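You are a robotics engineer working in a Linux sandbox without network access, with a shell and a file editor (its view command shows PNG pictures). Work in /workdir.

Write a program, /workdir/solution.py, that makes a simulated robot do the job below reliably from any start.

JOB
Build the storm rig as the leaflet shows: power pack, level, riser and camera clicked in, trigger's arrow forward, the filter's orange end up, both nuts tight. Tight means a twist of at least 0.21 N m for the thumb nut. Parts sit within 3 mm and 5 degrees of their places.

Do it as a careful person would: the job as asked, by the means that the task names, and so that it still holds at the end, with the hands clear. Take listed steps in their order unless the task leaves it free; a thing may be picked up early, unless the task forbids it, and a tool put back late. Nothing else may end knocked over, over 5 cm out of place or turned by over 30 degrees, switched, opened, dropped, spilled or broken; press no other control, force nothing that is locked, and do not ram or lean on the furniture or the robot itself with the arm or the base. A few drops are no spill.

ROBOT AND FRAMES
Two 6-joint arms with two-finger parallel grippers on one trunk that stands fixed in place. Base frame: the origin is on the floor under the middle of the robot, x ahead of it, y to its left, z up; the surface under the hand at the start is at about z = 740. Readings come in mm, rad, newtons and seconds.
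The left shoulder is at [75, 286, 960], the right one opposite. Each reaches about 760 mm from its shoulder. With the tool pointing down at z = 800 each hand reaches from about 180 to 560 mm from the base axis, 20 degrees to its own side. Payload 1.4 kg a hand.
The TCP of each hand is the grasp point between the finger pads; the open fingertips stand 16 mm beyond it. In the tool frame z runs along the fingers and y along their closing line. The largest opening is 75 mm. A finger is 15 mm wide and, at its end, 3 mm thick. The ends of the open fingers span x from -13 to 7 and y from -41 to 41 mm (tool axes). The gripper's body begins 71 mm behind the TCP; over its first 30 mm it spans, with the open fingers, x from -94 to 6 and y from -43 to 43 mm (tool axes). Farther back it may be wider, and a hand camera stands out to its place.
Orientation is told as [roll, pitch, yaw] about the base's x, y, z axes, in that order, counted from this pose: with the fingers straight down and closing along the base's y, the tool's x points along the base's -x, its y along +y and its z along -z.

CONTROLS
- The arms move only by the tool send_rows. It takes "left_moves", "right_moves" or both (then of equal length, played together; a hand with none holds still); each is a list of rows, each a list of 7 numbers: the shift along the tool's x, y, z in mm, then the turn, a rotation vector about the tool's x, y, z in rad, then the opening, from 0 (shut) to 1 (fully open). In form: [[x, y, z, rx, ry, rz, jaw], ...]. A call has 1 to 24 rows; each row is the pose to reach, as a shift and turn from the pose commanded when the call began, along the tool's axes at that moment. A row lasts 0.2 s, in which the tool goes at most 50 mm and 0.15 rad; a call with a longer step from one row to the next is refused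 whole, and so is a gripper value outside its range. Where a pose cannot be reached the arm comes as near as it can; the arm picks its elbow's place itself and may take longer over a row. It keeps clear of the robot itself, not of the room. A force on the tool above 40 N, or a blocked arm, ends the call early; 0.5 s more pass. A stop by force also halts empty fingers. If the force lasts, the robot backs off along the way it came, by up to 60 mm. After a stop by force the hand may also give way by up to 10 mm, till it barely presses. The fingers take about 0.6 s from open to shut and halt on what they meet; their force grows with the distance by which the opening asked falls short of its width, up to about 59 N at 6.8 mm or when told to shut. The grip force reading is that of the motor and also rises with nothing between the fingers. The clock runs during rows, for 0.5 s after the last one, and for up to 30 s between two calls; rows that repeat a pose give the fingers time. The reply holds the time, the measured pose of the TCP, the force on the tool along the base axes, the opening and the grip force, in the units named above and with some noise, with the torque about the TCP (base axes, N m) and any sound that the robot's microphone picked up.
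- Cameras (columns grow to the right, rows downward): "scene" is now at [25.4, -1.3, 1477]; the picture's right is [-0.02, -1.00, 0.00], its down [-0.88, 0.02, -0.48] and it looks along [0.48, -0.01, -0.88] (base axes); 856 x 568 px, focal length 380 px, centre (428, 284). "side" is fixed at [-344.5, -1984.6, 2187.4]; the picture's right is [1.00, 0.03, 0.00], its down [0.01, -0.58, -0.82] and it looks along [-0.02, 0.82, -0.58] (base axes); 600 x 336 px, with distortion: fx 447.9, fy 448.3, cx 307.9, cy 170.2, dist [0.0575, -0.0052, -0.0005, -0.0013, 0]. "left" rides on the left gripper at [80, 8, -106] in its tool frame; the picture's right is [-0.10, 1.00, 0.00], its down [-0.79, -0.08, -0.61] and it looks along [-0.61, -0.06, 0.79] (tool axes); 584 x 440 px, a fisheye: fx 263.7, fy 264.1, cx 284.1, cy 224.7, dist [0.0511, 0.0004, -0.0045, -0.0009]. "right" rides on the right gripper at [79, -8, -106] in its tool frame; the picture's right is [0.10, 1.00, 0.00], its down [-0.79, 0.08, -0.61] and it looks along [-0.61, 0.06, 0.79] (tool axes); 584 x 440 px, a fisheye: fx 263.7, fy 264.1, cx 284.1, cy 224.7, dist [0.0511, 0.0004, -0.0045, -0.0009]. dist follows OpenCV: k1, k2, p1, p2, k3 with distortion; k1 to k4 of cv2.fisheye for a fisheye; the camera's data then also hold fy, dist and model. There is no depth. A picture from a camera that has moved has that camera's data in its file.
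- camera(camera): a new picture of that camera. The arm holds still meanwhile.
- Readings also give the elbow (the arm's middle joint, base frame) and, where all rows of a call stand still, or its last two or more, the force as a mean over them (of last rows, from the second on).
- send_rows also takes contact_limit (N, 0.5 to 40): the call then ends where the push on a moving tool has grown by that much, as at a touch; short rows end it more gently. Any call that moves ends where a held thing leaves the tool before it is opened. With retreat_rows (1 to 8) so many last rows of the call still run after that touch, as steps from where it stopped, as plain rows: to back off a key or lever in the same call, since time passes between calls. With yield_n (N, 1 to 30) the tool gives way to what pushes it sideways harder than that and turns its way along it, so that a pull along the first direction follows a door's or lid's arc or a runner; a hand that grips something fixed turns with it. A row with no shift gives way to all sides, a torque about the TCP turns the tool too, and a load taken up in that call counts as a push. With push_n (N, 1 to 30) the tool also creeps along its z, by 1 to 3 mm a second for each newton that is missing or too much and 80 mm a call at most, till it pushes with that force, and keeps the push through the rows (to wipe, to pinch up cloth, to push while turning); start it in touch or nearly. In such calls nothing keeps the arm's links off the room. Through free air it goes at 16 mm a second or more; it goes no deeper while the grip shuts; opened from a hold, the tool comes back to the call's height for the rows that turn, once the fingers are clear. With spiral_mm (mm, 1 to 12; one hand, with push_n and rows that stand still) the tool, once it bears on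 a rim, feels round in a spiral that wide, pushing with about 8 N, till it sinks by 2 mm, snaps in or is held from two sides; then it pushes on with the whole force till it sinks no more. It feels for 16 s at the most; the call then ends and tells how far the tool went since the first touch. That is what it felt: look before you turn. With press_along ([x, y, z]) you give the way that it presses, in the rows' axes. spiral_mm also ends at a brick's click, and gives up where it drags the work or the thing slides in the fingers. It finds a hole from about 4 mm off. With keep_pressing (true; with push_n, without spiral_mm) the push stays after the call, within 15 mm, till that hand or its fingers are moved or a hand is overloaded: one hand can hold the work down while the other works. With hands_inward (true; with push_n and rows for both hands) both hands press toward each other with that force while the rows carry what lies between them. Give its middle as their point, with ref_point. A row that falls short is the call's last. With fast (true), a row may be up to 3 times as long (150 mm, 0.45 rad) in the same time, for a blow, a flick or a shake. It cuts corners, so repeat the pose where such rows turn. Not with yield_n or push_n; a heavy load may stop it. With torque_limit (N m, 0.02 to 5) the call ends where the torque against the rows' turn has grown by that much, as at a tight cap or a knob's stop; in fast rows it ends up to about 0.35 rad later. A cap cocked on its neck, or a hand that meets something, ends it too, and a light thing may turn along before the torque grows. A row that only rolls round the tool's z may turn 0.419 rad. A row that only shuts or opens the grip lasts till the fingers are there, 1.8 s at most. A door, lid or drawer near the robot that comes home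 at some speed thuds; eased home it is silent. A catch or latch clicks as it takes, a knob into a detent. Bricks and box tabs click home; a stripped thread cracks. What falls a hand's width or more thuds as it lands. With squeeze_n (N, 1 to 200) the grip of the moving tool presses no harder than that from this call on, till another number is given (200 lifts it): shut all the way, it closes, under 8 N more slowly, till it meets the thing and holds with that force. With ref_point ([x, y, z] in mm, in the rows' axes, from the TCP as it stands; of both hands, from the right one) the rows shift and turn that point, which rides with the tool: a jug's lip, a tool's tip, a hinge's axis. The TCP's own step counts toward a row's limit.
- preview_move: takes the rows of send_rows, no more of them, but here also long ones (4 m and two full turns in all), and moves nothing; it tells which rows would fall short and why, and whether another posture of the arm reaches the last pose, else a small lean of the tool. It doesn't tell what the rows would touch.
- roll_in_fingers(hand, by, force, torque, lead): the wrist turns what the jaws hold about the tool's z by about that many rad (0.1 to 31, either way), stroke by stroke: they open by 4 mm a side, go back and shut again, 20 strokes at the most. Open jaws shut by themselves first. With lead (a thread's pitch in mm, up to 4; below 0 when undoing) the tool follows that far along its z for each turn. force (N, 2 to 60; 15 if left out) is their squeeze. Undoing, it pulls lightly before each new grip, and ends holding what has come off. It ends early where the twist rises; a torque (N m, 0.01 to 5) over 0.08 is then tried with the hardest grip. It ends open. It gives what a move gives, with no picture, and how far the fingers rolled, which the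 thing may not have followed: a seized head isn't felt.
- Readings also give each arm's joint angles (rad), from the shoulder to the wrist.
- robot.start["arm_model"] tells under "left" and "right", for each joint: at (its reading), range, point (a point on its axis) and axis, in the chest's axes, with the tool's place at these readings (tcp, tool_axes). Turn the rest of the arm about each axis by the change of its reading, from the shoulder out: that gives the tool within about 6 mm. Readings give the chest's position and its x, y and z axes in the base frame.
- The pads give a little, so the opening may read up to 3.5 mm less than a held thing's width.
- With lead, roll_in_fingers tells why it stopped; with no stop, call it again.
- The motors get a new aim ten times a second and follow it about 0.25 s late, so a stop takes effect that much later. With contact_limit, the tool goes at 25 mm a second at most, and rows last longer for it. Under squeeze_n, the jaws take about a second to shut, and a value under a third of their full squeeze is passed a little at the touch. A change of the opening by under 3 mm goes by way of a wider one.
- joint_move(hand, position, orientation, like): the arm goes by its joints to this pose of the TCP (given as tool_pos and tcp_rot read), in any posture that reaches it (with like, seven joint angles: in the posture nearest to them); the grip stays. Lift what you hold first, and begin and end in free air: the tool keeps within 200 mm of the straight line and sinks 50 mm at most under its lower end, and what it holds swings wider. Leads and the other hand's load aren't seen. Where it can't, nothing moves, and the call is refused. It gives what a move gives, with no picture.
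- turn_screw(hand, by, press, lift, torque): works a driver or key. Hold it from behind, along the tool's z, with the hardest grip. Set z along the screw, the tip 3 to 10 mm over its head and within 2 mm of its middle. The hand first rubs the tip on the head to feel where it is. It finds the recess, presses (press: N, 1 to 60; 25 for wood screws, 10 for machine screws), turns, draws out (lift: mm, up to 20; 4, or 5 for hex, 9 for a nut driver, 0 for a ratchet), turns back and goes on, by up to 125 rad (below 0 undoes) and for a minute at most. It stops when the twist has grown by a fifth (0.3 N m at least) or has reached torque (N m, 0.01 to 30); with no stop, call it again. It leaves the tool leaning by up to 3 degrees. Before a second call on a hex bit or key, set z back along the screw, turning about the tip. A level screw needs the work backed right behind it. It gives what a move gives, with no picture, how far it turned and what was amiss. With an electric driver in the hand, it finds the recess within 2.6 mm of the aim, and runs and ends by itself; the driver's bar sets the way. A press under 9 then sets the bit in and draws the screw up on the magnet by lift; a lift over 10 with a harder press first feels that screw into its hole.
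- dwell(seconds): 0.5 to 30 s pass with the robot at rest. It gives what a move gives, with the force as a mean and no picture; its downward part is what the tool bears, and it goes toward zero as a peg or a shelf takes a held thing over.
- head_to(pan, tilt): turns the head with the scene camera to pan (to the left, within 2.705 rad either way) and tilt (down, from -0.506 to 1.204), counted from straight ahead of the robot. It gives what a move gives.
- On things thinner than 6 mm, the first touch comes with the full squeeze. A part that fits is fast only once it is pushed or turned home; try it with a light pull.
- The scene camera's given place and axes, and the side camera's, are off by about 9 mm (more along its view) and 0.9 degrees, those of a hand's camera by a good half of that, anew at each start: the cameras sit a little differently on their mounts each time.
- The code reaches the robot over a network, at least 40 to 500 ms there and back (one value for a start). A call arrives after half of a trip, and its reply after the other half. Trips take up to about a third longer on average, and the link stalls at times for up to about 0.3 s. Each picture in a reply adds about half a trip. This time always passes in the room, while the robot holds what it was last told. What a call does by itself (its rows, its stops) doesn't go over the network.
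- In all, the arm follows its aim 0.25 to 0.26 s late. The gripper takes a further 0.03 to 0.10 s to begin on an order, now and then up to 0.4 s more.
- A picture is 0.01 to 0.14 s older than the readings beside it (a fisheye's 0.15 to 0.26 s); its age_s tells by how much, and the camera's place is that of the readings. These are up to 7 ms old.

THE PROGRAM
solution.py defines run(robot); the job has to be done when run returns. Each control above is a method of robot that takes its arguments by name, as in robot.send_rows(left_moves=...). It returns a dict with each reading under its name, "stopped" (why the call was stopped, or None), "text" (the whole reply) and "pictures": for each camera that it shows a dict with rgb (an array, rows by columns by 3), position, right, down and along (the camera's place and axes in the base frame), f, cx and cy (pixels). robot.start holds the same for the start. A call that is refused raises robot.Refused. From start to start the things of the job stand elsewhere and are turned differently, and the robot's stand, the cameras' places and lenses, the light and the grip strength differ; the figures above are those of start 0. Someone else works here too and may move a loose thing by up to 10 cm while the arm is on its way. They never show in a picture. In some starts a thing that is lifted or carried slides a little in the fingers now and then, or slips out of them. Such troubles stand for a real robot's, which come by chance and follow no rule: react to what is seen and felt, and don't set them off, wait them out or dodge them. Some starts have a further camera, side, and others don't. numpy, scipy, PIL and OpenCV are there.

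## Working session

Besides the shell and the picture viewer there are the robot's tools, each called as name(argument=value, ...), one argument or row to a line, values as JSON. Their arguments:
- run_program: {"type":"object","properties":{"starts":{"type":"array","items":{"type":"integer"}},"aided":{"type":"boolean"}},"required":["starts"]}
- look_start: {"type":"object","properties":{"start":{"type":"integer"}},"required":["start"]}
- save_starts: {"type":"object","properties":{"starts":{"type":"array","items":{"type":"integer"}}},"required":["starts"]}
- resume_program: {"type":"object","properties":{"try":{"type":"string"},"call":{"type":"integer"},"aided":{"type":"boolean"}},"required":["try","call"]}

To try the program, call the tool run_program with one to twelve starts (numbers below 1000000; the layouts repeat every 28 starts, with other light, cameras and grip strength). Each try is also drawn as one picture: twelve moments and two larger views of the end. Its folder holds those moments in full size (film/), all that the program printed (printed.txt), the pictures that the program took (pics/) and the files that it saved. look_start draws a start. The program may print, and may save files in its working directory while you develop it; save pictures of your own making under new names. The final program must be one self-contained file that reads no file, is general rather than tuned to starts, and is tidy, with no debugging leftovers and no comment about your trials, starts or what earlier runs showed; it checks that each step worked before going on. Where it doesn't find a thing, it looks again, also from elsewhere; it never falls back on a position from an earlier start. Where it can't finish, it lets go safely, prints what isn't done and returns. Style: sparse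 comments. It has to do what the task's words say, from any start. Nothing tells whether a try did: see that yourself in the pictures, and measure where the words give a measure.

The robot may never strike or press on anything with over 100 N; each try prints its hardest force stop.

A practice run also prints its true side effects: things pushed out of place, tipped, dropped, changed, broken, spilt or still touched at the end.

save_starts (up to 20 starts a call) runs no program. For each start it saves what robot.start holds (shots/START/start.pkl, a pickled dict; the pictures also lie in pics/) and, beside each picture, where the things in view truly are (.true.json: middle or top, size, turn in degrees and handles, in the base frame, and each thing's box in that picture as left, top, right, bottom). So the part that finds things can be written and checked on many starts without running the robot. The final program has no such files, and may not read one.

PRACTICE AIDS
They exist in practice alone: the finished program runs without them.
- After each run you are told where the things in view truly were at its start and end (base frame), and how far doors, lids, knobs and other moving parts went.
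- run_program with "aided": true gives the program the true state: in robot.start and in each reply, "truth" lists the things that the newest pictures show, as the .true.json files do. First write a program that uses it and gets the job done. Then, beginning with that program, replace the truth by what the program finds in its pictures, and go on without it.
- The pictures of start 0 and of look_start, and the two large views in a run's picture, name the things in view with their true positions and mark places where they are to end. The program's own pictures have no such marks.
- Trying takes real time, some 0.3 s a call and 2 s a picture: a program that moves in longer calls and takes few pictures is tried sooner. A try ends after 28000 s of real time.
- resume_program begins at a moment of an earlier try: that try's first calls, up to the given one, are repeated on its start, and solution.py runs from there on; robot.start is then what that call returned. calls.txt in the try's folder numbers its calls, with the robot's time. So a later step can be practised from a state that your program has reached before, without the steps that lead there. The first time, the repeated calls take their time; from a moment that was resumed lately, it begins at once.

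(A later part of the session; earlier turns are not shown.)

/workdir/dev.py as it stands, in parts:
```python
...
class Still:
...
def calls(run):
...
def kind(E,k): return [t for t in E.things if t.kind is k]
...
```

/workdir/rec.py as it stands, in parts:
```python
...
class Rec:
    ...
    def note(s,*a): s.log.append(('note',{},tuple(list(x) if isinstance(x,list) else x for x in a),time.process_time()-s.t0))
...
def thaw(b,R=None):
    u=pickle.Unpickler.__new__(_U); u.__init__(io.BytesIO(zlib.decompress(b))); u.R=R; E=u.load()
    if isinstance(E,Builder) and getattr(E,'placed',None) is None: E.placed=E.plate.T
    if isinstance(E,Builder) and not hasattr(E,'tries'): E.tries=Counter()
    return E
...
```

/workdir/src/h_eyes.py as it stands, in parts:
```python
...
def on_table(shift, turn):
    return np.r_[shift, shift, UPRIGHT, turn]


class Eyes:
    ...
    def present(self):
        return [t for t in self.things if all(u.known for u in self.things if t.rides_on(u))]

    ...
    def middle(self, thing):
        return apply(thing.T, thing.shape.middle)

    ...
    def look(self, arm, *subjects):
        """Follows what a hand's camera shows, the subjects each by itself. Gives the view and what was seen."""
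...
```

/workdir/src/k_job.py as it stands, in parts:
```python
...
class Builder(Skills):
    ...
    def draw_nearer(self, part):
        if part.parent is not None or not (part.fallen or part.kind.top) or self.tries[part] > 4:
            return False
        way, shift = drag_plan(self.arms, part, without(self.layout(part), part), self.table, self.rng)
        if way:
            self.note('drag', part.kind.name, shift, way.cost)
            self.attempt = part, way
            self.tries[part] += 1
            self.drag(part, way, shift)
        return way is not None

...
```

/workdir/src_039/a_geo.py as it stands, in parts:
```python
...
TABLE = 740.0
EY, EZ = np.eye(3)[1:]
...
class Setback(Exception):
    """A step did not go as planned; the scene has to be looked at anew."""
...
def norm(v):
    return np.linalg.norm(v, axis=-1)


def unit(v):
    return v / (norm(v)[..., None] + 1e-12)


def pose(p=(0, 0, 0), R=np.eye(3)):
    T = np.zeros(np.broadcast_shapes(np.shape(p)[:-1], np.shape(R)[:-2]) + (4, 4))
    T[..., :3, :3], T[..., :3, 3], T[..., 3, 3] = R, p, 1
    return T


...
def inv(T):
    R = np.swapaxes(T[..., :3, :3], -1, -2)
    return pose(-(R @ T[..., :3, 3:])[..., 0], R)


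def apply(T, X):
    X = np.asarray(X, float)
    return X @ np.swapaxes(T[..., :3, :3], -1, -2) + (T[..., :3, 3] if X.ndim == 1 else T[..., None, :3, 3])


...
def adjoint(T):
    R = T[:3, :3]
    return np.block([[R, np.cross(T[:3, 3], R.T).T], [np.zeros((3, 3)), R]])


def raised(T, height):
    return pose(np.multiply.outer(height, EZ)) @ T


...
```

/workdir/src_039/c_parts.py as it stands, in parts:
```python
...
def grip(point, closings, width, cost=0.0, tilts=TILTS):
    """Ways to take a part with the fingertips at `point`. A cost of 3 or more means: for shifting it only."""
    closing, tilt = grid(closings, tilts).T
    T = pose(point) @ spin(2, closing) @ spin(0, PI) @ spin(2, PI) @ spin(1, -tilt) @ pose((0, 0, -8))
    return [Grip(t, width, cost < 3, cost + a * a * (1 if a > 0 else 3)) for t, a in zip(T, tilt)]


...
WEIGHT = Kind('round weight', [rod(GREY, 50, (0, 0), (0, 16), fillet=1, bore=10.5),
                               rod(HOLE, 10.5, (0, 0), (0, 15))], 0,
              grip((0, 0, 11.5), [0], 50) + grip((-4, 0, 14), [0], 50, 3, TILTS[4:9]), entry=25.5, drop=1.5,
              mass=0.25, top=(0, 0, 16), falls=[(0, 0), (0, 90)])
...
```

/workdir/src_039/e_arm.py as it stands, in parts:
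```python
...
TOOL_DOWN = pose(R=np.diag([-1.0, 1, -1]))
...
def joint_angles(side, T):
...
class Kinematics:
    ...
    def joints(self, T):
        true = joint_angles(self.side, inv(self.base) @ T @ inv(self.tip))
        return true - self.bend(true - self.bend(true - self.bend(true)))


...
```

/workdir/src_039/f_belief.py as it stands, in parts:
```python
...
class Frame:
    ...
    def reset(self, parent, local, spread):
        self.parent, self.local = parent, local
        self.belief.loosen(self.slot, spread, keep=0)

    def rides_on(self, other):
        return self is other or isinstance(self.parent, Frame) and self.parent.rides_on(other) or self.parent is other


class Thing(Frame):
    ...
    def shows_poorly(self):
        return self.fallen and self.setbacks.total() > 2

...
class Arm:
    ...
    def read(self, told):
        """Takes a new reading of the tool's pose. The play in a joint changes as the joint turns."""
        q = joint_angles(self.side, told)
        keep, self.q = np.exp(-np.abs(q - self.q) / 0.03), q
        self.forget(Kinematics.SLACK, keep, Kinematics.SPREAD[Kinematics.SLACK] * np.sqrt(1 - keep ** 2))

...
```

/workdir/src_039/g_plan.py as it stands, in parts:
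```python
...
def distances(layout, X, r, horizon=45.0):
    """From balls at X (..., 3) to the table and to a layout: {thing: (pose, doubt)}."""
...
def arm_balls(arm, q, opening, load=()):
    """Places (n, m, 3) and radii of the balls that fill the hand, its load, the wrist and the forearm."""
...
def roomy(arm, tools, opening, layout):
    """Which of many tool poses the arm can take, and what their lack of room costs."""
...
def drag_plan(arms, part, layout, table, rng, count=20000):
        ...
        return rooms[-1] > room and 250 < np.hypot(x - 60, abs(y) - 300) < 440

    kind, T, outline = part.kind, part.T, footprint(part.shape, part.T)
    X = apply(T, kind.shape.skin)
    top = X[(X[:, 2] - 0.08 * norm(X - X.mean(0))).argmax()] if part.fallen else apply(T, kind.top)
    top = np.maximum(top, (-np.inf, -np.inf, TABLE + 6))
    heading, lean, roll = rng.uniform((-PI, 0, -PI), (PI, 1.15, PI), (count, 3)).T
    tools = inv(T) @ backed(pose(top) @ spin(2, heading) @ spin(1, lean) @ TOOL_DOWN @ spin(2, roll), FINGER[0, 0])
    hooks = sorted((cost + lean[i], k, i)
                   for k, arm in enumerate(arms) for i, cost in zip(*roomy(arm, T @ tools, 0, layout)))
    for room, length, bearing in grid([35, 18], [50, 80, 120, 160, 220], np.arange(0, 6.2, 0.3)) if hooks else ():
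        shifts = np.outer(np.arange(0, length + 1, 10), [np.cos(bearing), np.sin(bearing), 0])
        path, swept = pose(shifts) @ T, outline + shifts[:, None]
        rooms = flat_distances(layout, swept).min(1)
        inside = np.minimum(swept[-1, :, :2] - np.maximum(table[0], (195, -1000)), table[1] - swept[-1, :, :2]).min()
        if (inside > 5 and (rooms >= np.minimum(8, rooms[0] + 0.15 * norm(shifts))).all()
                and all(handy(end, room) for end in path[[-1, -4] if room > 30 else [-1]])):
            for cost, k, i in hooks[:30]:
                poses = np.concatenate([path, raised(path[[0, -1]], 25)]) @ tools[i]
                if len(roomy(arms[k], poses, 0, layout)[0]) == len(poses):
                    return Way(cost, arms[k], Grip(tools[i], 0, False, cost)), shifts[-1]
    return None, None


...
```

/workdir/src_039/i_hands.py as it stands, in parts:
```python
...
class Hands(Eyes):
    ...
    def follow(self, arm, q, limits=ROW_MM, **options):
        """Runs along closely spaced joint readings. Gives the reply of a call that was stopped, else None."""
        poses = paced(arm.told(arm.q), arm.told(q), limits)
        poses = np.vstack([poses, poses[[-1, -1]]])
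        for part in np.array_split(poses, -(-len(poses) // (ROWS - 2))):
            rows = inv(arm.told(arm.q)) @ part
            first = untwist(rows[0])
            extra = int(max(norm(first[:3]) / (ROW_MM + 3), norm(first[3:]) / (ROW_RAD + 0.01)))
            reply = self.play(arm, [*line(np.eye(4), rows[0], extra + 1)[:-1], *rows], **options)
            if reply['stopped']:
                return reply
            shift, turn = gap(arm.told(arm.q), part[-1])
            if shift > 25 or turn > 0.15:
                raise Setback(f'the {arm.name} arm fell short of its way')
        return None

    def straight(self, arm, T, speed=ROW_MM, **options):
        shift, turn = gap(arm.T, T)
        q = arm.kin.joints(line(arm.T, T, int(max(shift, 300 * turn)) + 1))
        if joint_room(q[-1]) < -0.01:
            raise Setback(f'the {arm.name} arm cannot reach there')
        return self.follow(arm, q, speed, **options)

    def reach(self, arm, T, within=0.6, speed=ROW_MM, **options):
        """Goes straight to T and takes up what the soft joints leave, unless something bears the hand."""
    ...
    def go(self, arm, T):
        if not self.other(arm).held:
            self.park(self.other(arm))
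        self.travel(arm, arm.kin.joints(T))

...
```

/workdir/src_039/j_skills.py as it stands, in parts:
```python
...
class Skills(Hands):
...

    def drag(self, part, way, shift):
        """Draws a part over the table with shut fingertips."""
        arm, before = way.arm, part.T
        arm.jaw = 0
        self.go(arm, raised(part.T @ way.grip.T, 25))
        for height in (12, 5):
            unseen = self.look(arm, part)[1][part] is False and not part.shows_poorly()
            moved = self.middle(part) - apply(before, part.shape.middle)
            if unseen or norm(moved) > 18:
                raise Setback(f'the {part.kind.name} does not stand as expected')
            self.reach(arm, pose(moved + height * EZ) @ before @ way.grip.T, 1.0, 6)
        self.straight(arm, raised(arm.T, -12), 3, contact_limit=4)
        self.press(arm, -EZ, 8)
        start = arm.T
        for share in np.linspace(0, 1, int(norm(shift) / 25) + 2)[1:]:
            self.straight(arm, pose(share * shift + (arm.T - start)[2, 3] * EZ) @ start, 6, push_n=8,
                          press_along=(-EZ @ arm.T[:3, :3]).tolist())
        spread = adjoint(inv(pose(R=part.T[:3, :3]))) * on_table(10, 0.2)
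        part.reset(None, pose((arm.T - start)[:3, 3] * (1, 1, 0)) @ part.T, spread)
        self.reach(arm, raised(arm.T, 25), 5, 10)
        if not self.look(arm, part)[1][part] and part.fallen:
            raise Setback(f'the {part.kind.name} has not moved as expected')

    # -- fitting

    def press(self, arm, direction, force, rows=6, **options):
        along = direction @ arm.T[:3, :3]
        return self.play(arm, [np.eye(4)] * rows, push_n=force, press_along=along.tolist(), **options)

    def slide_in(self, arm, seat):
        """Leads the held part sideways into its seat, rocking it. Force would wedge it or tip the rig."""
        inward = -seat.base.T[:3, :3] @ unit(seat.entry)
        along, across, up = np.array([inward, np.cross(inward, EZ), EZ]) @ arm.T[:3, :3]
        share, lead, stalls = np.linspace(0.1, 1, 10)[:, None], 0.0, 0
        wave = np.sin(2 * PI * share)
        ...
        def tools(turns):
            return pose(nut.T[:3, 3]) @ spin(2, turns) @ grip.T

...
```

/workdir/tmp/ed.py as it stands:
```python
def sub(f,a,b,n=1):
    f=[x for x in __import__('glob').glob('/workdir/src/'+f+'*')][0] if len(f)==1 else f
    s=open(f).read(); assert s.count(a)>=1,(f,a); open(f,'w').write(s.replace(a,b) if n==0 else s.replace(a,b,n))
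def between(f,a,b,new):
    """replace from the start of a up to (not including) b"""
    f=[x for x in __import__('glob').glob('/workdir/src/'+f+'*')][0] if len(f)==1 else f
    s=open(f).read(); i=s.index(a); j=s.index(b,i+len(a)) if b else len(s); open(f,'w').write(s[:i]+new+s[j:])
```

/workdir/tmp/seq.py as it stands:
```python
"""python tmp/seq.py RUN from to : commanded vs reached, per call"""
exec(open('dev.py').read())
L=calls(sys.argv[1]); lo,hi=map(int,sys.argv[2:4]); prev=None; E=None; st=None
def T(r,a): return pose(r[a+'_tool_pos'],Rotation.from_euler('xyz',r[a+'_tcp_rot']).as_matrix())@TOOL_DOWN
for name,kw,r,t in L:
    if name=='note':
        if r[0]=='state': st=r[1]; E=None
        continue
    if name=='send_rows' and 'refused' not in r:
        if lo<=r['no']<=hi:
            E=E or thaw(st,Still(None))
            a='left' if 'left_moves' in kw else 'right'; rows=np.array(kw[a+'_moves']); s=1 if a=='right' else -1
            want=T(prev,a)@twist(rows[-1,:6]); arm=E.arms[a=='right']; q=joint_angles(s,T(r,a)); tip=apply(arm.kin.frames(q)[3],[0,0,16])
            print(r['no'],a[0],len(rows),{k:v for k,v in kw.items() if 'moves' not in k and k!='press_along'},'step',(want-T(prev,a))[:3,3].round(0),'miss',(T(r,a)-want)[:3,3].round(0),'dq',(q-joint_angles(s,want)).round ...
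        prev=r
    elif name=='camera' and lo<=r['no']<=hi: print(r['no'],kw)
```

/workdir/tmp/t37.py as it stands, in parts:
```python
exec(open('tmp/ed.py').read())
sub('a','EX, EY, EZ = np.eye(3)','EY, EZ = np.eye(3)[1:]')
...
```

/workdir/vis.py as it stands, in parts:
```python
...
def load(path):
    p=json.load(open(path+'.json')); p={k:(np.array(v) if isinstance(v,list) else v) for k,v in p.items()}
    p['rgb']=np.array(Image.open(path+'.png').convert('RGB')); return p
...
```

```bash
cd /workdir && python tmp/seq.py 039_start171 239 266 | cut -c1-230; cat > tmp/f40.py <<'EOF'
exec(open('dev.py').read())
def T(r,a): return pose(r[a+'_tool_pos'],Rotation.from_euler('xyz',r[a+'_tcp_rot']).as_matrix())@TOOL_DOWN
for d in sorted(glob.glob('runs/03[4-9]_*')):
    try: L=pickle.load(open(d+'/calls.pkl','rb'))
    except Exception as e: continue
    n=0
    for name,kw,r,t in L:
        if name=='note':
            if r[0]=='state': st=r[1]
            continue
        n+=1
        if name=='send_rows' and 'refused' not in r and '40 N' in (r['stopped'] or ''):
            a='left' if 'left_moves' in kw else 'right'; s=1 if a=='right' else -1; q=joint_angles(s,T(r,a))
            E=thaw(st,Still(None)); arm=E.arms[a=='right']
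            X,rad,hand,_=arm_balls(arm,q[None],0)
            ds=[(round(float((dd:=distances({t:(t.T,0)},X,rad,200)[0]).min())),t.kind.name,int(dd.argmin()-hand)) for t in E.present() if not t.rides_on(arm)]
            print(d[5:],n,a,q,sorted(ds)[:3],'table',(X[0,:,2]-rad).min().round()-TABLE,r[a+'_wrist_force'],r['text'][-0:][:0])
EOF
python tmp/f40.py | cut -c1-230
```

```text
239 l 22 {} step [526. -45. 158.] miss [ 1.  2. -0.] dq [-0.01  0.   -0.01 -0.   -0.01  0.  ] q [-0.13  0.56  0.89  0.67  2.07 -1.37] tip [ 600.  497. 1127.] F [-4.1, 0.3, -1.0] 
240 l 22 {} step [ 111. -383. -348.] miss [-10.   7. -20.] dq [-0.   -0.01  0.08 -0.01  0.01 -0.  ] q [ 0.45  1.41  0.61  0.47  2.04 -1.8 ] tip [700. 130. 763.] F [0.1, 0.5, -1.9] d pose is now the measured one
241 l 1 {} step [0. 0. 0.] miss [ 1. -1.  1.] dq [ 0.   -0.    0.01 -0.01  0.   -0.  ] q [ 0.45  1.4   0.61  0.46  2.04 -1.8 ] tip [700. 129. 764.] F [-11.9, 6.1, -0.4] 
242 l 5 {} step [-18.  -8.  22.] miss [ 3. -0.  4.] dq [-0.   -0.01 -0.   -0.   -0.01 -0.01] q [ 0.48  1.26  0.81  0.42  2.05 -1.78] tip [685. 121. 791.] F [6.9, -2.6, -1.1] 
243 l 20 {} step [-269.  496.  175.] miss [-4. -3. -4.] dq [-0.   -0.03  0.06 -0.04 -0.01  0.  ] q [-0.55  0.5   1.21  1.03  1.79 -0.85] tip [395. 591. 967.] F [1.3, 1.2, -0.1] 
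244 l 20 {} step [-337.  -65.   12.] miss [-1. -2.  1.] dq [-0.   -0.    0.    0.01 -0.   -0.  ] q [-1.5  -0.1   1.8   1.31  1.57 -0.  ] tip [ 74. 499. 985.] F [0.2, 2.0, 0.9] 
245 {'camera': 'scene'}
246 l 20 {} step [457.  21. -36.] miss [1. 2. 2.] dq [-0.    0.   -0.01  0.   -0.    0.01] q [-0.36  0.7   1.02  0.92  1.78 -1.08] tip [516. 551. 942.] F [0.2, 0.2, 0.2] 
247 l 19 {} step [ 179. -446. -154.] miss [-4. -0. -3.] dq [ 0.   -0.02  0.04 -0.01 -0.   -0.  ] q [ 0.43  1.3   0.76  0.36  1.93 -1.82] tip [706. 122. 778.] F [-0.8, -0.9, -0.1] 
248 {'camera': 'left'}
249 l 5 {} step [ 13.   3. -11.] miss [-0.  0.  1.] dq [ 0.   -0.02  0.04 -0.04  0.   -0.  ] q [ 0.42  1.39  0.64  0.37  1.93 -1.83] tip [719. 125. 767.] F [-7.2, 2.8, 0.7] 
250 l 3 {} step [ 0. -1. -0.] miss [ -1.   2. -10.] dq [ 0.    0.01  0.02 -0.03  0.02 -0.01] q [ 0.42  1.42  0.61  0.38  1.95 -1.84] tip [718. 126. 758.] F [5.0, -3.4, -1.9] d pose is now the measured one
251 l 5 {} step [-19.  -5.  22.] miss [-0.  1.  1.] dq [-0.   -0.01  0.    0.01 -0.02 -0.  ] q [ 0.44  1.24  0.86  0.32  1.94 -1.82] tip [698. 122. 782.] F [6.4, -2.4, -2.4] 
252 l 20 {} step [-279.  495.  181.] miss [-5. -2. -3.] dq [-0.   -0.03  0.06 -0.04 -0.01  0.01] q [-0.57  0.47  1.24  1.    1.74 -0.87] tip [398. 592. 968.] F [2.7, 1.8, 0.6] 
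253 l 19 {} step [-339.  -67.    9.] miss [-2.  1. -2.] dq [-0.    0.01 -0.   -0.    0.   -0.01] q [-1.5  -0.09  1.8   1.3   1.57 -0.01] tip [ 74. 502. 983.] F [0.6, 2.3, 1.3] 
254 {'camera': 'scene'}
255 {'camera': 'scene'}
256 l 14 {} step [434. -41.  -2.] miss [-2.  5.  1.] dq [-0.01 -0.   -0.   -0.    0.    0.01] q [-0.48  0.59  1.    1.07  1.3  -0.4 ] tip [491. 485. 972.] F [-4.4, -2.8, -1.4] 
257 l 14 {} step [ 169. -257. -139.] miss [-0. -2. -0.] dq [ 0.    0.   -0.01  0.   -0.   -0.01] q [ 0.04  1.1   0.72  0.69  1.21 -0.53] tip [661. 237. 830.] F [-2.9, 0.4, -0.7] 
258 {'camera': 'left'}
259 l 19 {} step [  -1. -173.  -29.] miss [ 1. -2.  3.] dq [ 0.    0.01 -0.02  0.01  0.01  0.01] q [0.39 1.2  0.69 0.46 1.74 0.3 ] tip [667.  78. 800.] F [-6.6, 2.6, 0.7] 
260 {'camera': 'left'}
261 l 8 {} step [-6. 35.  5.] miss [-1.  1. -2.] dq [-0.    0.   -0.01  0.01 -0.01 -0.01] q [0.37 1.08 0.92 0.36 1.88 0.45] tip [658. 115. 803.] F [3.8, -1.4, -0.7] 
262 {'camera': 'left'}
263 l 14 {} step [  7.  58. 368.] miss [-2.  2. -2.] dq [-0.   -0.02  0.03 -0.01  0.    0.01] q [ 0.39  0.75  0.56  0.51  1.97 -1.17] tip [ 682.  164. 1167.] F [5.4, -2.5, 3.5] 
264 l 14 {} step [  44.  -43. -395.] miss [7. 1. 4.] dq [-0.01  0.03 -0.06  0.01 -0.01 -0.  ] q [ 0.45  1.43  0.64  0.16  2.13 -1.58] tip [726. 130. 782.] F [-5.4, 2.7, 1.9] 
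265 {'camera': 'left'}
266 l 6 {} step [ -3. -12. -15.] miss [-5. 10. -9.] dq [-0.   -0.02  0.08 -0.05  0.03 -0.02] q [ 0.47  1.49  0.62  0.16  2.17 -1.59] tip [718. 129. 759.] F [-7.4, 4.2, -0.1] d pose is now the measured one
035_start111 467 left [ 0.33  0.62  1.24  0.73  1.69 -0.3 ] [(39, 'roof post', -106), (153, 'post stand', -104), (174, 'rain roof', -61)] table 178.0 [5.1, 0.6, -5.1] 
035_start96 755 right [-0.29  0.22  1.39  1.28  1.43  0.2 ] [(135, 'rain roof', -104), (158, 'thumb nut', -104), (165, 'roof post', -1)] table 275.0 [0.0, 0.0, -0.5] 
035_start96 809 right [-0.44  0.59  1.26  1.2   1.61 -0.05] [(150, 'filter stand', -104), (174, 'thumb nut', -1), (176, 'rain roof', -1)] table 171.0 [-2.8, 0.6, -1.4] 
037_start143 235 left [0.41 1.35 0.61 0.45 2.11 0.73] [(-5, 'round weight', -104), (23, 'roof post', 2), (66, 'post stand', -9)] table 11.0 [-7.6, 4.1, -2.5] 
037_start143 248 left [0.41 1.35 0.63 0.46 2.12 0.73] [(-9, 'round weight', -105), (22, 'roof post', 2), (58, 'post stand', -9)] table 2.0 [-2.7, 1.3, -2.8] 
039_start171 241 left [ 0.45  1.41  0.61  0.47  2.04 -1.8 ] [(12, 'round weight', -47), (30, 'roof post', 8), (63, 'post stand', -17)] table 18.0 [0.1, 0.5, -1.9] 
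039_start171 251 left [ 0.42  1.42  0.61  0.38  1.95 -1.84] [(-2, 'round weight', -63), (15, 'roof post', 8), (69, 'post stand', -17)] table 13.0 [5.0, -3.4, -1.9] 
039_start171 267 left [ 0.47  1.49  0.62  0.16  2.17 -1.59] [(-2, 'round weight', -63), (28, 'roof post', 8), (59, 'roof post', -1)] table 4.0 [-7.4, 4.2, -0.1] 
```

```bash
cd /workdir && cat tmp/short.py; python tmp/short.py 039 037 036 2>&1 | cut -c1-420
```

```text
exec(open('dev.py').read())
for d in sorted(sum((glob.glob(f'runs/{p}_start*') for p in sys.argv[1:]),[])):
    L=calls(d[5:]); prev=None; last=None
    for name,kw,r,t in L:
        if name=='send_rows' and 'refused' not in r: prev,last=last,(kw,r)
        if name=='note' and r[0]=='PRINT' and 'fell short' in r[1]:
            kw,r=last; a='left' if 'left_moves' in kw else 'right'; rows=np.array(kw[a+'_moves'])
            def T(r): return pose(r[a+'_tool_pos'],Rotation.from_euler('xyz',r[a+'_tcp_rot']).as_matrix())@TOOL_DOWN
            want=T(prev[1])@twist(rows[-1,:6]); s=1 if a=='right' else -1
            print(d[5:],r['no'],len(rows),'miss',(T(r)-want)[:3,3].round(0),np.degrees(gap(T(r),want)[1]).round(0),'q0',joint_angles(s,T(prev[1])),'q',joint_angles(s,T(r)),'want',joint_angles(s,want),'F',r[a+'_wrist_force'])
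            print('     ',[x for x in r['text'].split('\n') if not any(k in x for k in ('_pos','_rot','force:','torque','width','joint','elbow','clock','chest','head'))][:4])
036_start126 212 5 miss [-11.  -5. -28.] 7.0 q0 [ 0.52  1.33  0.97  0.18  2.24 -1.61] q [ 0.52  1.3   0.96  0.3   2.18 -1.62] want [ 0.52  1.26  0.99  0.22  2.24 -1.62] F [-0.1, 1.2, -1.0]
      []
036_start132 84 12 miss [-2. -0. 48.] 0.0 q0 [ 1.19  0.74  1.5   0.86  1.53 -1.67] q [ 1.19  0.74  1.5   0.86  1.53 -1.67] want [ 1.18  0.83  1.55  0.72  1.53 -1.67] F [-0.8, -2.9, 0.5]
      ["right hand out of reach, approached as far as the arm can: row 1 (row 1: the arm would meet the robot's body; short by 5.0 mm and 0.0 rad)"]
036_start132 100 10 miss [-3. -3. 47.] 0.0 q0 [ 1.19  0.73  1.51  0.86  1.53 -1.67] q [ 1.19  0.73  1.51  0.86  1.53 -1.67] want [ 1.18  0.83  1.55  0.72  1.53 -1.67] F [-1.0, -2.3, 0.2]
      ["right hand out of reach, approached as far as the arm can: row 1 (row 1: the arm would meet the robot's body; short by 6.0 mm and 0.0 rad)"]
037_start166 221 5 miss [-14.  -4. -21.] 5.0 q0 [0.38 1.23 0.95 0.19 2.13 0.76] q [0.39 1.21 0.93 0.31 2.09 0.76] want [0.38 1.18 0.95 0.24 2.13 0.76] F [4.9, 0.6, 1.8]
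      []
039_start171 79 16 miss [-20.  16.  -5.] 4.0 q0 [ 0.67  0.67  0.9   1.37  1.53 -1.4 ] q [ 1.24  0.86  1.23  0.97  1.51 -1.73] want [ 1.22  0.89  1.16  0.94  1.53 -1.75] F [1.9, -3.4, -0.5]
      []
039_start171 86 15 miss [-21.  18.  -3.] 4.0 q0 [ 0.68  0.67  0.9   1.36  1.53 -1.4 ] q [ 1.24  0.85  1.24  0.97  1.5  -1.73] want [ 1.22  0.89  1.16  0.94  1.53 -1.75] F [0.1, -3.5, 0.1]
      []
039_start171 233 5 miss [-14.  -2. -28.] 6.0 q0 [ 0.56  1.19  1.18  0.06  2.07 -1.79] q [ 0.57  1.16  1.18  0.19  2.03 -1.79] want [ 0.56  1.13  1.19  0.11  2.07 -1.79] F [0.1, -0.4, -1.0]
      []
039_start171 288 5 miss [-12. -10. -30.] 7.0 q0 [ 0.65  1.26  1.07  0.03  2.18 -1.63] q [ 0.66  1.22  1.08  0.14  2.11 -1.63] want [ 0.65  1.2   1.09  0.08  2.18 -1.63] F [3.0, -1.2, -1.5]
      ['stops so far: 3, the hardest at 40 N']
039_start172 483 10 miss [-2. -2. 48.] 1.0 q0 [ 1.27  1.21  0.59  1.27  1.58 -0.07] q [ 1.27  1.21  0.59  1.27  1.58 -0.07] want [ 1.27  1.25  0.69  1.13  1.59 -0.06] F [-0.1, 1.0, 0.5]
      ["right hand out of reach, approached as far as the arm can: row 1 (row 1: the arm would meet the robot's body; short by 6.0 mm and 0.0 rad)"]
039_start172 499 9 miss [-0. -3. 39.] 1.0 q0 [ 1.27  1.23  0.57  1.28  1.59 -0.06] q [ 1.27  1.23  0.57  1.28  1.59 -0.06] want [ 1.27  1.25  0.69  1.12  1.59 -0.06] F [1.6, 2.6, 0.5]
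      ["right hand out of reach, approached as far as the arm can: row 1 (row 1: the arm would meet the robot's body; short by 5.0 mm and 0.0 rad)"]
039_start173 405 8 miss [-17.  -0. -24.] 7.0 q0 [ 0.08 -0.12  2.76 -0.5   1.7   0.06] q [ 0.07 -0.25  2.66 -0.15  1.69  0.08] want [ 0.08 -0.28  2.67 -0.24  1.7   0.06] F [2.3, -0.2, -5.3]
      []
039_start173 428 6 miss [21.  1. 32.] 9.0 q0 [ 0.1  -0.34  2.71 -0.13  1.76  0.13] q [ 0.1  -0.35  2.54 -0.05  1.78  0.14] want [ 0.1  -0.31  2.53  0.07  1.78  0.17] F [-2.4, 0.5, -1.7]
      []
039_start175 366 8 miss [ -4.   9. -35.] 6.0 q0 [ 0.86  0.78  1.39 -0.08  1.2  -0.18] q [ 0.87  0.78  1.29  0.14  1.23 -0.2 ] want [ 0.86  0.73  1.3   0.06  1.2  -0.18] F [5.0, -8.9, -10.3]
      []
```

```bash
cd /workdir && cat tmp/ed.py && cat > tmp/e1.py <<'EOF'
exec(open('tmp/ed.py').read())
sub('i','''            if shift > 25 or turn > 0.15:
''','''            if max(shift / 25, turn / 0.15) > (1 if 'out of reach' in reply['text'] else 2.2):
''')
between('j','    def drag(self, part, way, shift):','    # -- fitting','''    def drag(self, part, way, shift):
        """Draws a part over the table with shut fingertips."""
        def hook():
            unseen = self.look(arm, part)[1][part] is False and not part.shows_poorly()
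            moved = self.middle(part) - apply(before, part.shape.middle)
            if unseen or norm(moved) > 18:
                raise Setback(f'the {part.kind.name} does not stand as expected')
            return pose(moved) @ before @ way.grip.T

        def draw(shift):
            start = arm.T
            for share in np.linspace(0, 1, int(norm(shift) / 25) + 2)[1:]:
                self.straight(arm, pose(share * shift + (arm.T - start)[2, 3] * EZ) @ start, 6, push_n=8,
                              press_along=(-EZ @ arm.T[:3, :3]).tolist())
            spread = adjoint(inv(pose(R=part.T[:3, :3]))) * on_table(10, 0.2)
            part.reset(None, pose((arm.T - start)[:3, 3] * (1, 1, 0)) @ part.T, spread)
        arm, before = way.arm, part.T
        arm.jaw = 0
        self.go(arm, raised(part.T @ way.grip.T, 30))
        for height in (16, 7):
            self.reach(arm, raised(hook(), height), 2, 6)
        self.straight(arm, raised(arm.T, -14), 3, contact_limit=4)
        self.press(arm, -EZ, 8)
        # A weight follows only by its hole, and the fingertips skid off that as they press.
        skid = (arm.T - hook())[:3, 3] * (1, 1, 0) if part.kind is WEIGHT and not part.fallen else 0 * EZ
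        self.note('skid', skid)
        if norm(skid) > 2.5:
            draw(-(norm(skid) + 14) * unit(skid))
        draw(shift)
        self.reach(arm, raised(arm.T, 25), 5, 10)
        if not self.look(arm, part)[1][part]:
            raise Setback(f'the {part.kind.name} has not moved as expected')

''')
sub('g','''    hooks = sorted((cost + lean[i], k, i)
                   for k, arm in enumerate(arms) for i, cost in zip(*roomy(arm, T @ tools, 0, layout)))
''','''    elbows = [arm.kin.joints(T @ tools)[:, 2] for arm in arms]
    hooks = sorted((cost + lean[i] + 4 * np.clip((1 - elbows[k][i]) / 0.4, 0, None) ** 2, k, i)
                   for k, arm in enumerate(arms) for i, cost in zip(*roomy(arm, T @ tools, 0, layout)))
''')
sub('g','raised(path[[0, -1]], 25)]) @ tools[i]','raised(path[[0, -1]], 30)]) @ tools[i]')
sub('k','self.tries[part] > 4','self.tries[part] > 7')
sub('k','tries=9','tries=12')
EOF
python tmp/e1.py; grep -n "def shows_poorly" -A6 src/*.py; grep -n "def look" -A32 src/h_eyes.py; grep -n "def question" -A8 src/*.py; grep -n "def lose" -A10 src/*.py
```

```text
def sub(f,a,b,n=1):
    f=[x for x in __import__('glob').glob('/workdir/src/'+f+'*')][0] if len(f)==1 else f
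    s=open(f).read(); assert s.count(a)>=1,(f,a); open(f,'w').write(s.replace(a,b) if n==0 else s.replace(a,b,n))
def between(f,a,b,new):
    """replace from the start of a up to (not including) b"""
    f=[x for x in __import__('glob').glob('/workdir/src/'+f+'*')][0] if len(f)==1 else f
    s=open(f).read(); i=s.index(a); j=s.index(b,i+len(a)) if b else len(s); open(f,'w').write(s[:i]+new+s[j:])
src/f_belief.py:84:    def shows_poorly(self):
src/f_belief.py-85-        return self.fallen and self.setbacks.total() > 2
src/f_belief.py-86-
src/f_belief.py-87-    def doubt(self, base):
src/f_belief.py-88-        """By how much its outside may lie off against another frame, in mm."""
src/f_belief.py-89-        v = np.diag(self.belief.spread(self, base))
src/f_belief.py-90-        return 1.5 * np.sqrt(v[:2].max() + (0 if self.kind.round else v[5] * self.shape.hi[:2].max() ** 2))
167:    def look(self, arm, *subjects):
168-        """Follows what a hand's camera shows, the subjects each by itself. Gives the view and what was seen."""
169-        view, seen = self.picture(arm), {}
170-        away = {t: norm(self.middle(t) - view.camera.T[:3, 3]) for t in self.loose() if t.kind is not LEAFLET}
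171-        if not arm.held:
172-            self.see_fingers(view, arm)
173-        near = sorted((t for t in away if away[t] < 330 + 2 * t.shape.reach), key=lambda t: away[t] / t.shape.reach)
174-        racked = [t for t in self.things if t.parent in near and t.parent.kind in IN_STANDS]
175-        for thing in dict.fromkeys([*near, *racked, *subjects]):
176-            seen[thing] = self.track(view, thing)
177-        verdicts = Counter(seen.values())
178-        if verdicts[False] > max(verdicts[True], 1):
179-            # When most things seem to have moved, it is the arm that stands off its reading.
180-            arm.forget(Kinematics.SLACK, 1.0, 4 * Kinematics.SPREAD[Kinematics.SLACK])
181-            seen = {thing: verdict or self.track(view, thing) for thing, verdict in seen.items()}
182-        for thing in near:
183-            in_sight = self.match(view, thing).colours(inv(view.camera.T) @ thing.T)[0]
184-            missed = seen[thing] is False and (any(seen.values()) or thing in subjects and thing is not self.plate)
185-            if not thing.fallen and (missed or not thing.examined and in_sight > 0.7 and away[thing] < 340):
186-                seen[thing] = self.examine(view, thing, seen[thing])
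187-            if seen[thing]:
188-                thing.misses = 0
189-                if thing.kind.rests and len(thing.kind.twins) == 1 and thing.front < 1.5 and away[thing] < 340:
190-                    self.check_front(view, thing)
191-        return view, seen
192-
193-    def check_front(self, view, thing):
194-        """Some parts look much the same from behind. Adds up the evidence, and turns the part about if need be."""
195-        match, (M, spread) = self.match(view, thing), self.expected(view, thing)
196-        ahead, about = (self.fit(match, P, spread + np.diag(on_table(2, 0.01) ** 2)) for P in (M, M @ spin(2, PI)))
197-        thing.front += match.favour(ahead.M, about.M) + 4 * (ahead.merit - about.merit)
198-        if thing.front < -0.4:
199-            self.note('turned about', thing.kind.name, thing.front)
src/f_belief.py:79:    def question(self):
src/f_belief.py-80-        """Has it looked for anew, also where it was thought to lie."""
src/f_belief.py-81-        self.haunts = [self.T]
src/f_belief.py-82-        self.lose(fallen=True)
src/f_belief.py-83-
src/f_belief.py-84-    def shows_poorly(self):
src/f_belief.py-85-        return self.fallen and self.setbacks.total() > 2
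src/f_belief.py-86-
src/f_belief.py-87-    def doubt(self, base):
src/f_belief.py:74:    def lose(self, fallen=False):
src/f_belief.py-75-        self.reset(None, self.T, np.zeros(6))
src/f_belief.py-76-        self.known, self.misses, self.front = False, 0, 0.0
src/f_belief.py-77-        self.fallen = self.astray = self.fallen or fallen
src/f_belief.py-78-
src/f_belief.py-79-    def question(self):
src/f_belief.py-80-        """Has it looked for anew, also where it was thought to lie."""
src/f_belief.py-81-        self.haunts = [self.T]
src/f_belief.py-82-        self.lose(fallen=True)
src/f_belief.py-83-
src/f_belief.py-84-    def shows_poorly(self):
```

```bash
cd /workdir && sed -n 100,166p src/h_eyes.py; sed -n 199,433p src/h_eyes.py
```

```text
        return scene

    def match(self, view, thing):
        riders = self.riders(thing)
        return Match(view, [(t.shape, inv(thing.T) @ t.T) for t in riders], self.scene(view, riders), thing.fallen)

    # -- following what is known

    def fit(self, match, M, spread, turns=None):
        """The best fit near M. `turns` are tried about the subject's z on top of its doubt."""
        size, J = match.size(M), match.pixel_rates(M)[1]
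        loose = np.sqrt(np.diag(J @ spread @ J.T).max() + size ** 2 * np.diag(spread)[3:].max())
        starts = [(M, M)]
        if turns is not None or loose > 2:
            pace = np.clip(3.5 / size, 0.06, 0.2)
            count = int(min(2.5 * np.sqrt(spread[5, 5]), 0.5) / pace)
            found = sorted(match.search(M, spread, np.arange(-count, count + 1) * pace if turns is None else turns),
                           key=lambda item: -item[0])
            starts = []
            for score, N in found:
                if score > 0.7 * found[0][0] and all(gap(N, other)[1] > 0.5 for other, _ in starts):
                    starts.append((N, M if turns is None else pose(M[:3, 3], N[:3, :3])))
        fits = []
        for N, prior in starts[:4]:
            reach = np.clip(min(2.5 * loose, size / 6), 3, 9)
            N, share, info = match.refine(N, prior, spread, np.geomspace(reach, 2, 3 + (reach > 5)))
            fits.append(Fit(N, prior, spread, info, share * np.sqrt(match.colours(N)[1])))
        return max(fits, key=lambda fit: fit.merit, default=Fit(M, M, spread, np.zeros((6, 6)), 0.0))

    def accept(self, view, frame, fit):
        shift, after = untwist(inv(fit.prior) @ fit.M), np.linalg.inv(np.linalg.inv(fit.spread) + fit.info)
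        self.belief.correct(self.belief.relation(frame, view.camera), fit.spread, shift, after)

    def expected(self, view, frame):
        M = inv(view.camera.T) @ frame.T
        blur = norm(M[:3, 3]) / view.f[0]
        noise = np.r_[np.full(3, 0.1 + 0.25 * blur), np.full(3, 0.002 + 0.002 * blur)]
        return M, self.belief.spread(frame, view.camera) + np.diag(noise ** 2)

    def see_fingers(self, view, arm):
        match = Match(view, fingers(FINGER_TIPS, arm.opening), self.scene(view, [arm]))
        M, spread = self.expected(view, arm)
        fit = self.fit(match, M, spread)
        if fit.merit > 0.5:
            self.accept(view, arm, fit)

    def track(self, view, thing, learn=True, least=0.45):
        """True if the thing shows where it is expected, False if it should but doesn't, None if it is out of sight."""
        match, (M, spread) = self.match(view, thing), self.expected(view, thing)
        in_sight = match.colours(M)[0]
        if in_sight < 0.15:
            return None
        fit = self.fit(match, M, spread)
        shift = untwist(inv(M) @ fit.M)
        surprise, dim = shift @ np.linalg.solve(spread, shift), thing.kind is HOLDER
        if fit.merit > least - 0.08 * dim and surprise < (40 if fit.merit < 0.7 else 80):
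            if learn:
                self.accept(view, thing, fit)
            return True
        return False if in_sight > (0.6 if fit.merit > 0.15 else 0.25) else None

    def middle(self, thing):
        return apply(thing.T, thing.shape.middle)

    def loose(self):
        return [t for t in self.things if t.known and t.parent is None]

            self.note('turned about', thing.kind.name, thing.front)
            thing.front *= -1
            thing.reset(None, thing.T @ spin(2, PI), ADRIFT / 2 if thing.fallen else on_table(3, 0.04))
            self.track(view, thing)

    def examine(self, view, thing, seen):
        """Makes sure which way round a thing stands, and looks for it near by if it has been moved."""
        if thing.examined and not thing.kind.grips:
            return None
        match, spot = self.match(view, thing), self.middle(thing)[:2]
        merit = self.fit(match, *self.expected(view, thing)).merit if seen else 0.0
        if not (seen and thing.kind.round):
            seen = self.find(view, thing, max(merit + 0.04, 0.55), [spot], 4) or seen
        if not seen:
            spots = [other for other in self.likely_spots(view, thing, 8) if norm(other - spot) < 160]
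            seen = any(self.find(view, thing, least, spots) for least in MERITS)
        if not seen and norm(self.middle(thing) - view.camera.T[:3, 3]) < 340:
            thing.misses += 1
            if not thing.examined or thing.misses > 1 and thing is not self.plate:
                thing.not_at.append(spot)
                thing.lose()
        thing.examined |= seen
        return seen

    # -- finding things

    def unexplained(self, view, apart=()):
        """A mask of the pixels that show the table's top or something on it that is not accounted for."""
        uv = grid(*(np.arange(1.5, n, 4) for n in view.size))
        rays = view.rays(uv)
        free = (first_hits(self.scene(view, apart), rays, -0.5)[1] < 0) & view.shows(uv)
        return cv2.resize(np.float32(free.reshape(len(np.unique(uv[:, 0])), -1).T), tuple(view.size)) > 0.9

    def likely_spots(self, view, thing, count):
        """Places on the table where the thing's telling colour shows and nothing known accounts for it."""
        colour, heights, width = CUES[thing.kind]
        xs, ys = (np.arange(a, b, 5.0) for a, b in zip(*self.table + ((-15,), (15,))))
        uv = view.pixel(grid(heights, xs, ys)[:, [1, 2, 0]] + TABLE * EZ)
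        tones = view.sample(uv, view.tones)
        sign = np.max([likeness(tones, tone(np.multiply(colour[:3], shade))) for shade in (1, colour[3])], 0)
        sign *= np.clip(norm(tones - tone(np.ones(3))) / 0.15 - 0.5, 0, 1)
        free = view.sample(uv, np.float32(self.unexplained(view, self.riders(thing))))
        if np.ptp(colour[:3]) < 0.05:
            ground = self.ground(view, uv)
            free *= ((ground > self.table[0] + 10) & (ground < self.table[1] - 10)).all(1)
        sign, free = (cv2.GaussianBlur(v.reshape(len(heights), len(xs), -1).mean(0), (0, 0), width / 16)
                      for v in (sign * free, free))
        sign /= 0.2 + 0.8 * free
        if view.camera is not self.head:
            sign *= np.hypot(xs[:, None] - view.camera.T[0, 3], ys - view.camera.T[1, 3]) < 420
        spots = []
        while len(spots) < count and sign.max() > 0.08:
            i, j = np.unravel_index(sign.argmax(), sign.shape)
            spots.append((xs[i], ys[j]))
            cv2.circle(sign, (int(j), int(i)), int(5 + width / 10), 0, -1)
        return spots

    def scan(self, view, match, T, doubt, alike):
        """The best fit about the pose T, turned any way unless it looks alike from all sides."""
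        M, seen = inv(view.camera.T) @ T, adjoint(inv(T)) @ view.camera.jacobian()
        count = 1 if alike else int(2 * PI / np.clip(6 / match.size(M), 0.13, 0.26)) + 1
        spread = seen @ self.belief.P @ seen.T + np.diag(np.square(doubt))
        return self.weighed(match, self.fit(match, M, spread, np.arange(count) * 2 * PI / count))

    @staticmethod
    def weighed(match, fit):
        in_sight = match.colours(fit.M)[0]
        return fit._replace(merit=fit.merit * (0.7 + 0.3 * in_sight) * (in_sight > 0.35))

    def overlaps(self, thing, T):
        others = {other: (other.T, 0) for other in self.present() if not other.rides_on(thing)}
        return np.mean(distances(others, apply(T, thing.shape.skin), 0) < -2.5) > 0.15

    def ruled_out(self, thing, T, merit):
        return merit < 0.7 and any(norm(apply(T, thing.shape.middle)[:2] - wrong) < 20 for wrong in thing.not_at)

    def find(self, view, thing, merit, spots=None, shift=None):
        """Looks for a thing that stands upright on the table."""
        match, shift, best = self.match(view, thing), shift or 4 + thing.shape.reach / 7, None
        for spot in self.likely_spots(view, thing, 5) if spots is None else spots:
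            fit = self.scan(view, match, standing(*spot, 0) @ pose(-match.middle * (1, 1, 0)),
                            [shift, shift, 0.6, 0.006, 0.006, 0.15], thing.kind.round)
            if fit.merit > merit and not self.ruled_out(thing, view.camera.T @ fit.M, fit.merit):
                best, merit = fit, fit.merit
            if merit > 0.8:
                break
        if best is None:
            return False
        thing.reset(None, levelled(view.camera.T @ best.M), on_table(40, 0.3))
        thing.known, thing.misses, thing.front = True, 0, 0.0
        M, spread = self.expected(view, thing)
        N, _, info = self.match(view, thing).refine(best.M, M, spread, (2,))
        self.accept(view, thing, Fit(N, M, spread, info, merit))
        return True

    def outline_table(self, view):
        """Finds the rectangle that takes in the most of the table's colour and the least of any other."""
        xs, ys = np.arange(120, 1050, 8.0), np.arange(-1000, 800, 8.0)
        uv = view.pixel(grid(xs, ys, [TABLE]))
        off = np.abs(view.sample(uv, cv2.blur(view.tones, (3, 3))) - tone(np.ones(3)))
        gain = ((off < (0.6, 0.2, 0.2)).all(1) - 0.5) * view.sample(uv, np.float32(self.unexplained(view)))
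        gain, spans = gain.reshape(len(xs), -1), [slice(None), slice(None)]
        for axis in (1, 0, 1, 0):
            total = np.cumsum(gain[spans[0]].sum(0) + 0.1 if axis else gain[:, spans[1]].sum(1) + 0.1)
            last = (total - np.minimum.accumulate(total)).argmax()
            spans[axis] = slice(total[:last + 1].argmin(), last + 1)
        if len(xs[spans[0]]) > 30 and len(ys[spans[1]]) > 60:
            self.table = np.array([xs[spans[0]][[0, -1]], ys[spans[1]][[0, -1]]]).T

    def find_missing(self, view, merits=MERITS):
        for merit in merits:
            for thing in self.things:
                if not (thing.known or thing.fallen) and self.find(view, thing, merit):
                    thing.examined = False
                    if thing.kind is LEAFLET and view.camera is self.head:
                        self.outline_table(view)

    def survey(self):
        """Checks every thing with the head camera and looks for those that are missing."""
        view = self.picture()
        if not self.plate.known:
            self.outline_table(view)
        for thing in self.loose():
            if thing.fallen or thing.examined and not thing.kind.grips:
                continue
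            if self.track(view, thing, learn=False) is False and self.find(view, thing, MERITS[0]):
                thing.examined = False
        self.find_missing(view)
        return view

    # -- finding what has fallen

    def odd_spots(self, view, thing, count):
        """Points on the table or on things, where the picture shows the thing's colours instead of theirs."""
        if thing.kind is POST:
            return self.strips(view, thing, count)
        xs, ys = (np.arange(1.0, n, 3) for n in view.size)
        uv, eye, scene = grid(xs, ys), view.camera.T[:3, 3], self.scene(view, [thing])
        depth, owner, colours, _ = first_hits(scene, view.rays(uv), up=view.camera.T[2, :3])
        rays = view.rays(uv) @ view.camera.T[:3, :3].T
        depth = np.minimum(depth, (TABLE - eye[2]) / np.minimum(rays[:, 2], -0.01))
        X, tones = eye + depth[:, None] * rays, view.sample(uv, view.tones).reshape(len(xs), -1, 3)
        due = tone(np.where(owner[:, None] < 0, 1.0, colours)).reshape(tones.shape)
        off = np.array([tones - np.roll(due, shift, (0, 1)) for shift in grid([-1, 0, 1], [-1, 0, 1])])
        off[..., 0] -= np.clip(off[..., 0], -0.7, 0)
        own = np.max([likeness(tones, tone(shade * colour[:3])) for colour in np.unique(thing.shape.colours, axis=0)
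                      for shade in (1, colour[3])], 0)

        def amid(mask):
            return cv2.erode(np.uint8(mask.reshape(own.shape)), np.ones((3, 3)))
        fair = view.shows(uv) & ((X[:, :2] > self.table[0]) & (X[:, :2] < self.table[1])).all(1)
        fair &= owner < [shape for shape, _ in scene].index(SHELF)
        gradient = cv2.morphologyEx(view.tones, cv2.MORPH_GRADIENT, np.ones((3, 3)))
        busy = norm(view.sample(uv, gradient)).reshape(own.shape)
        odd = np.maximum(norm(off).min(0), 1.4 * (busy - np.median(busy)) * amid(fair & (owner < 0)))
        sign = own * np.clip(odd / 0.4 - 0.5, 0, 1) * amid(fair)
        away, sizes = norm(X[:, :2] - self.middle(thing)[:2]), thing.shape.hi - thing.shape.lo
        blur = np.median(sizes) * view.f[0] / np.median(depth[np.argsort(away)[:50]]) / 9 + 0.5
        sign = cv2.GaussianBlur(sign, (0, 0), blur).ravel() / (1 + away / 200)
        spots = []
        while len(spots) < count and sign.max() > 0.06:
            i = sign.argmax()
            spots.append(X[i] + rays[i] / min(rays[i, 2], -0.4) * sizes.min() / 2 * (1, 1, 0))
            sign[norm(uv - uv[i]) < 8 * blur] = 0
        return spots

    def strips(self, view, thing, count):
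        """Points on the table about which two edges run side by side, as along a lying post."""
        centre = np.r_[self.middle(thing)[:2], TABLE + 10]
        X = centre + grid(*[np.arange(-160, 161) * 2.5] * 2, [0])
        uv, flat = view.pixel(X), [t for t in self.loose() if t.shape.hi[2] < 45]
        fair = view.sample(uv, np.float32(self.unexplained(view, [thing, *flat])))
        fair *= ((X[:, :2] > self.table[0] + 8) & (X[:, :2] < self.table[1] - 8)).all(1)
        top = np.float32(np.c_[view.sample(uv, view.tones)[:, 0], fair]).reshape(321, 321, 2)
        sign = np.zeros((321, 321), np.float32)
        for angle in range(0, 180, 3):
            turn = cv2.getRotationMatrix2D((160, 160), angle, 1)
            light, fair = cv2.split(cv2.warpAffine(top, turn, (321, 321)))
            edge = np.minimum(np.abs(np.gradient(light, axis=0)), 0.15) * cv2.erode(fair, np.ones((3, 1)))
            edge = cv2.dilate(cv2.blur(edge, (75, 1)), np.ones((3, 1)))
            both = np.minimum(np.roll(edge, 4, 0), np.roll(edge, -4, 0))
            sign = np.maximum(sign, cv2.warpAffine(both, cv2.invertAffineTransform(turn), (321, 321)))
        spots, sign = [], sign.ravel()
        while len(spots) < count and sign.max() > 0.03:
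            spots.append(X[sign.argmax()])
            sign[norm(X - spots[-1]) < 45] = 0
        return spots

    def lying_poses(self, view, thing, spots):
        """The ways in which a fallen thing may lie at these spots or at its haunts: (merit, pose, rest), best first."""
        others, shift, found = self.scene(view, [thing]), 3 + thing.shape.reach / 6, []
        for spot, rest in itertools.product(spots, thing.kind.rests):
            fit = self.scan(view, Match(view, [(thing.shape, rest)], others, True), pose(spot),
                            [shift, shift, 3, 0.04, 0.04, 0.15], thing.kind.round and abs(rest[2, 2]) > 0.99)
            found.append((fit.merit, view.camera.T @ fit.M @ rest, rest))
        for T in thing.haunts:
            match = self.match(view, thing)
            fit = self.weighed(match, self.fit(match, inv(view.camera.T) @ T, np.diag(ADRIFT ** 2)))
            found.append((fit.merit, view.camera.T @ fit.M, None))
        found = [(merit, T, rest) for merit, T, rest in found
                 if not (self.ruled_out(thing, T, merit) or self.overlaps(thing, T))]
        return sorted(found, key=lambda item: -item[0])

    def agree(self, sights, T, root):
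        """Fits one pose to several pictures, each given as a match and the inverse of its camera's pose."""
        spread = root @ root.T
        for match, C in sights:
            fit = self.fit(match, C @ T, spread + BETWEEN_VIEWS)
            if fit.merit > 0.35:
                T, spread = inv(C) @ fit.M, np.linalg.inv(np.linalg.inv(fit.spread) + fit.info)
        fits = [self.fit(match, C @ T, BETWEEN_VIEWS) for match, C in sights]
        weights = [match.colours(fit.M)[0] + 0.05 for (match, _), fit in zip(sights, fits)]
        merits = [fit.merit * (1 + min(match.favour(fit.M), 0)) for (match, _), fit in zip(sights, fits)]
        return np.average(merits, weights=weights) * min(1, 0.6 + 0.3 * sum(weights)), T

    def decide(self, thing, sights, guesses):
        """Takes the guess at a fallen thing's pose that suits all the pictures best. False if none does."""
        options = [(*self.agree(sights, T, np.diag(ADRIFT / 4)), np.diag(ADRIFT / 4), False) for T in thing.haunts[:2]]
        for _, T, rest in guesses:
            merit, T = self.agree(sights, T, np.diag(ADRIFT))
            sunk = max(TABLE - apply(T, thing.shape.skin)[:, 2].min(), 0)
            options.append((merit - 0.05 - 0.015 * max(sunk - 2, 0), raised(T, sunk), np.diag(ADRIFT / 2), False))
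            if rest is not None:
                z = min((TABLE, self.plate.T[2, 3] + 9), key=lambda z: abs((T @ inv(rest))[2, 3] - z))
                root = adjoint(inv(rest)) * on_table(3, 0.08)
                merit, T = self.agree(sights, levelled(T @ inv(rest), z) @ rest, root)
                options.append((merit, levelled(T @ inv(rest), z) @ rest, root, z == TABLE and rest[2, 2] > 0.99))
        merit, T, root, upright = max(options, key=lambda option: option[0], default=(0, None, None, None))
        self.note('decide', thing.kind.name, [(round(o[0], 2), round(np.degrees(lean_of(o[1])))) for o in options])
        if merit > 0.42:
            thing.reset(None, T, root)
            thing.known, thing.examined, thing.fallen, thing.astray = True, True, not upright, False
        return thing.known
```

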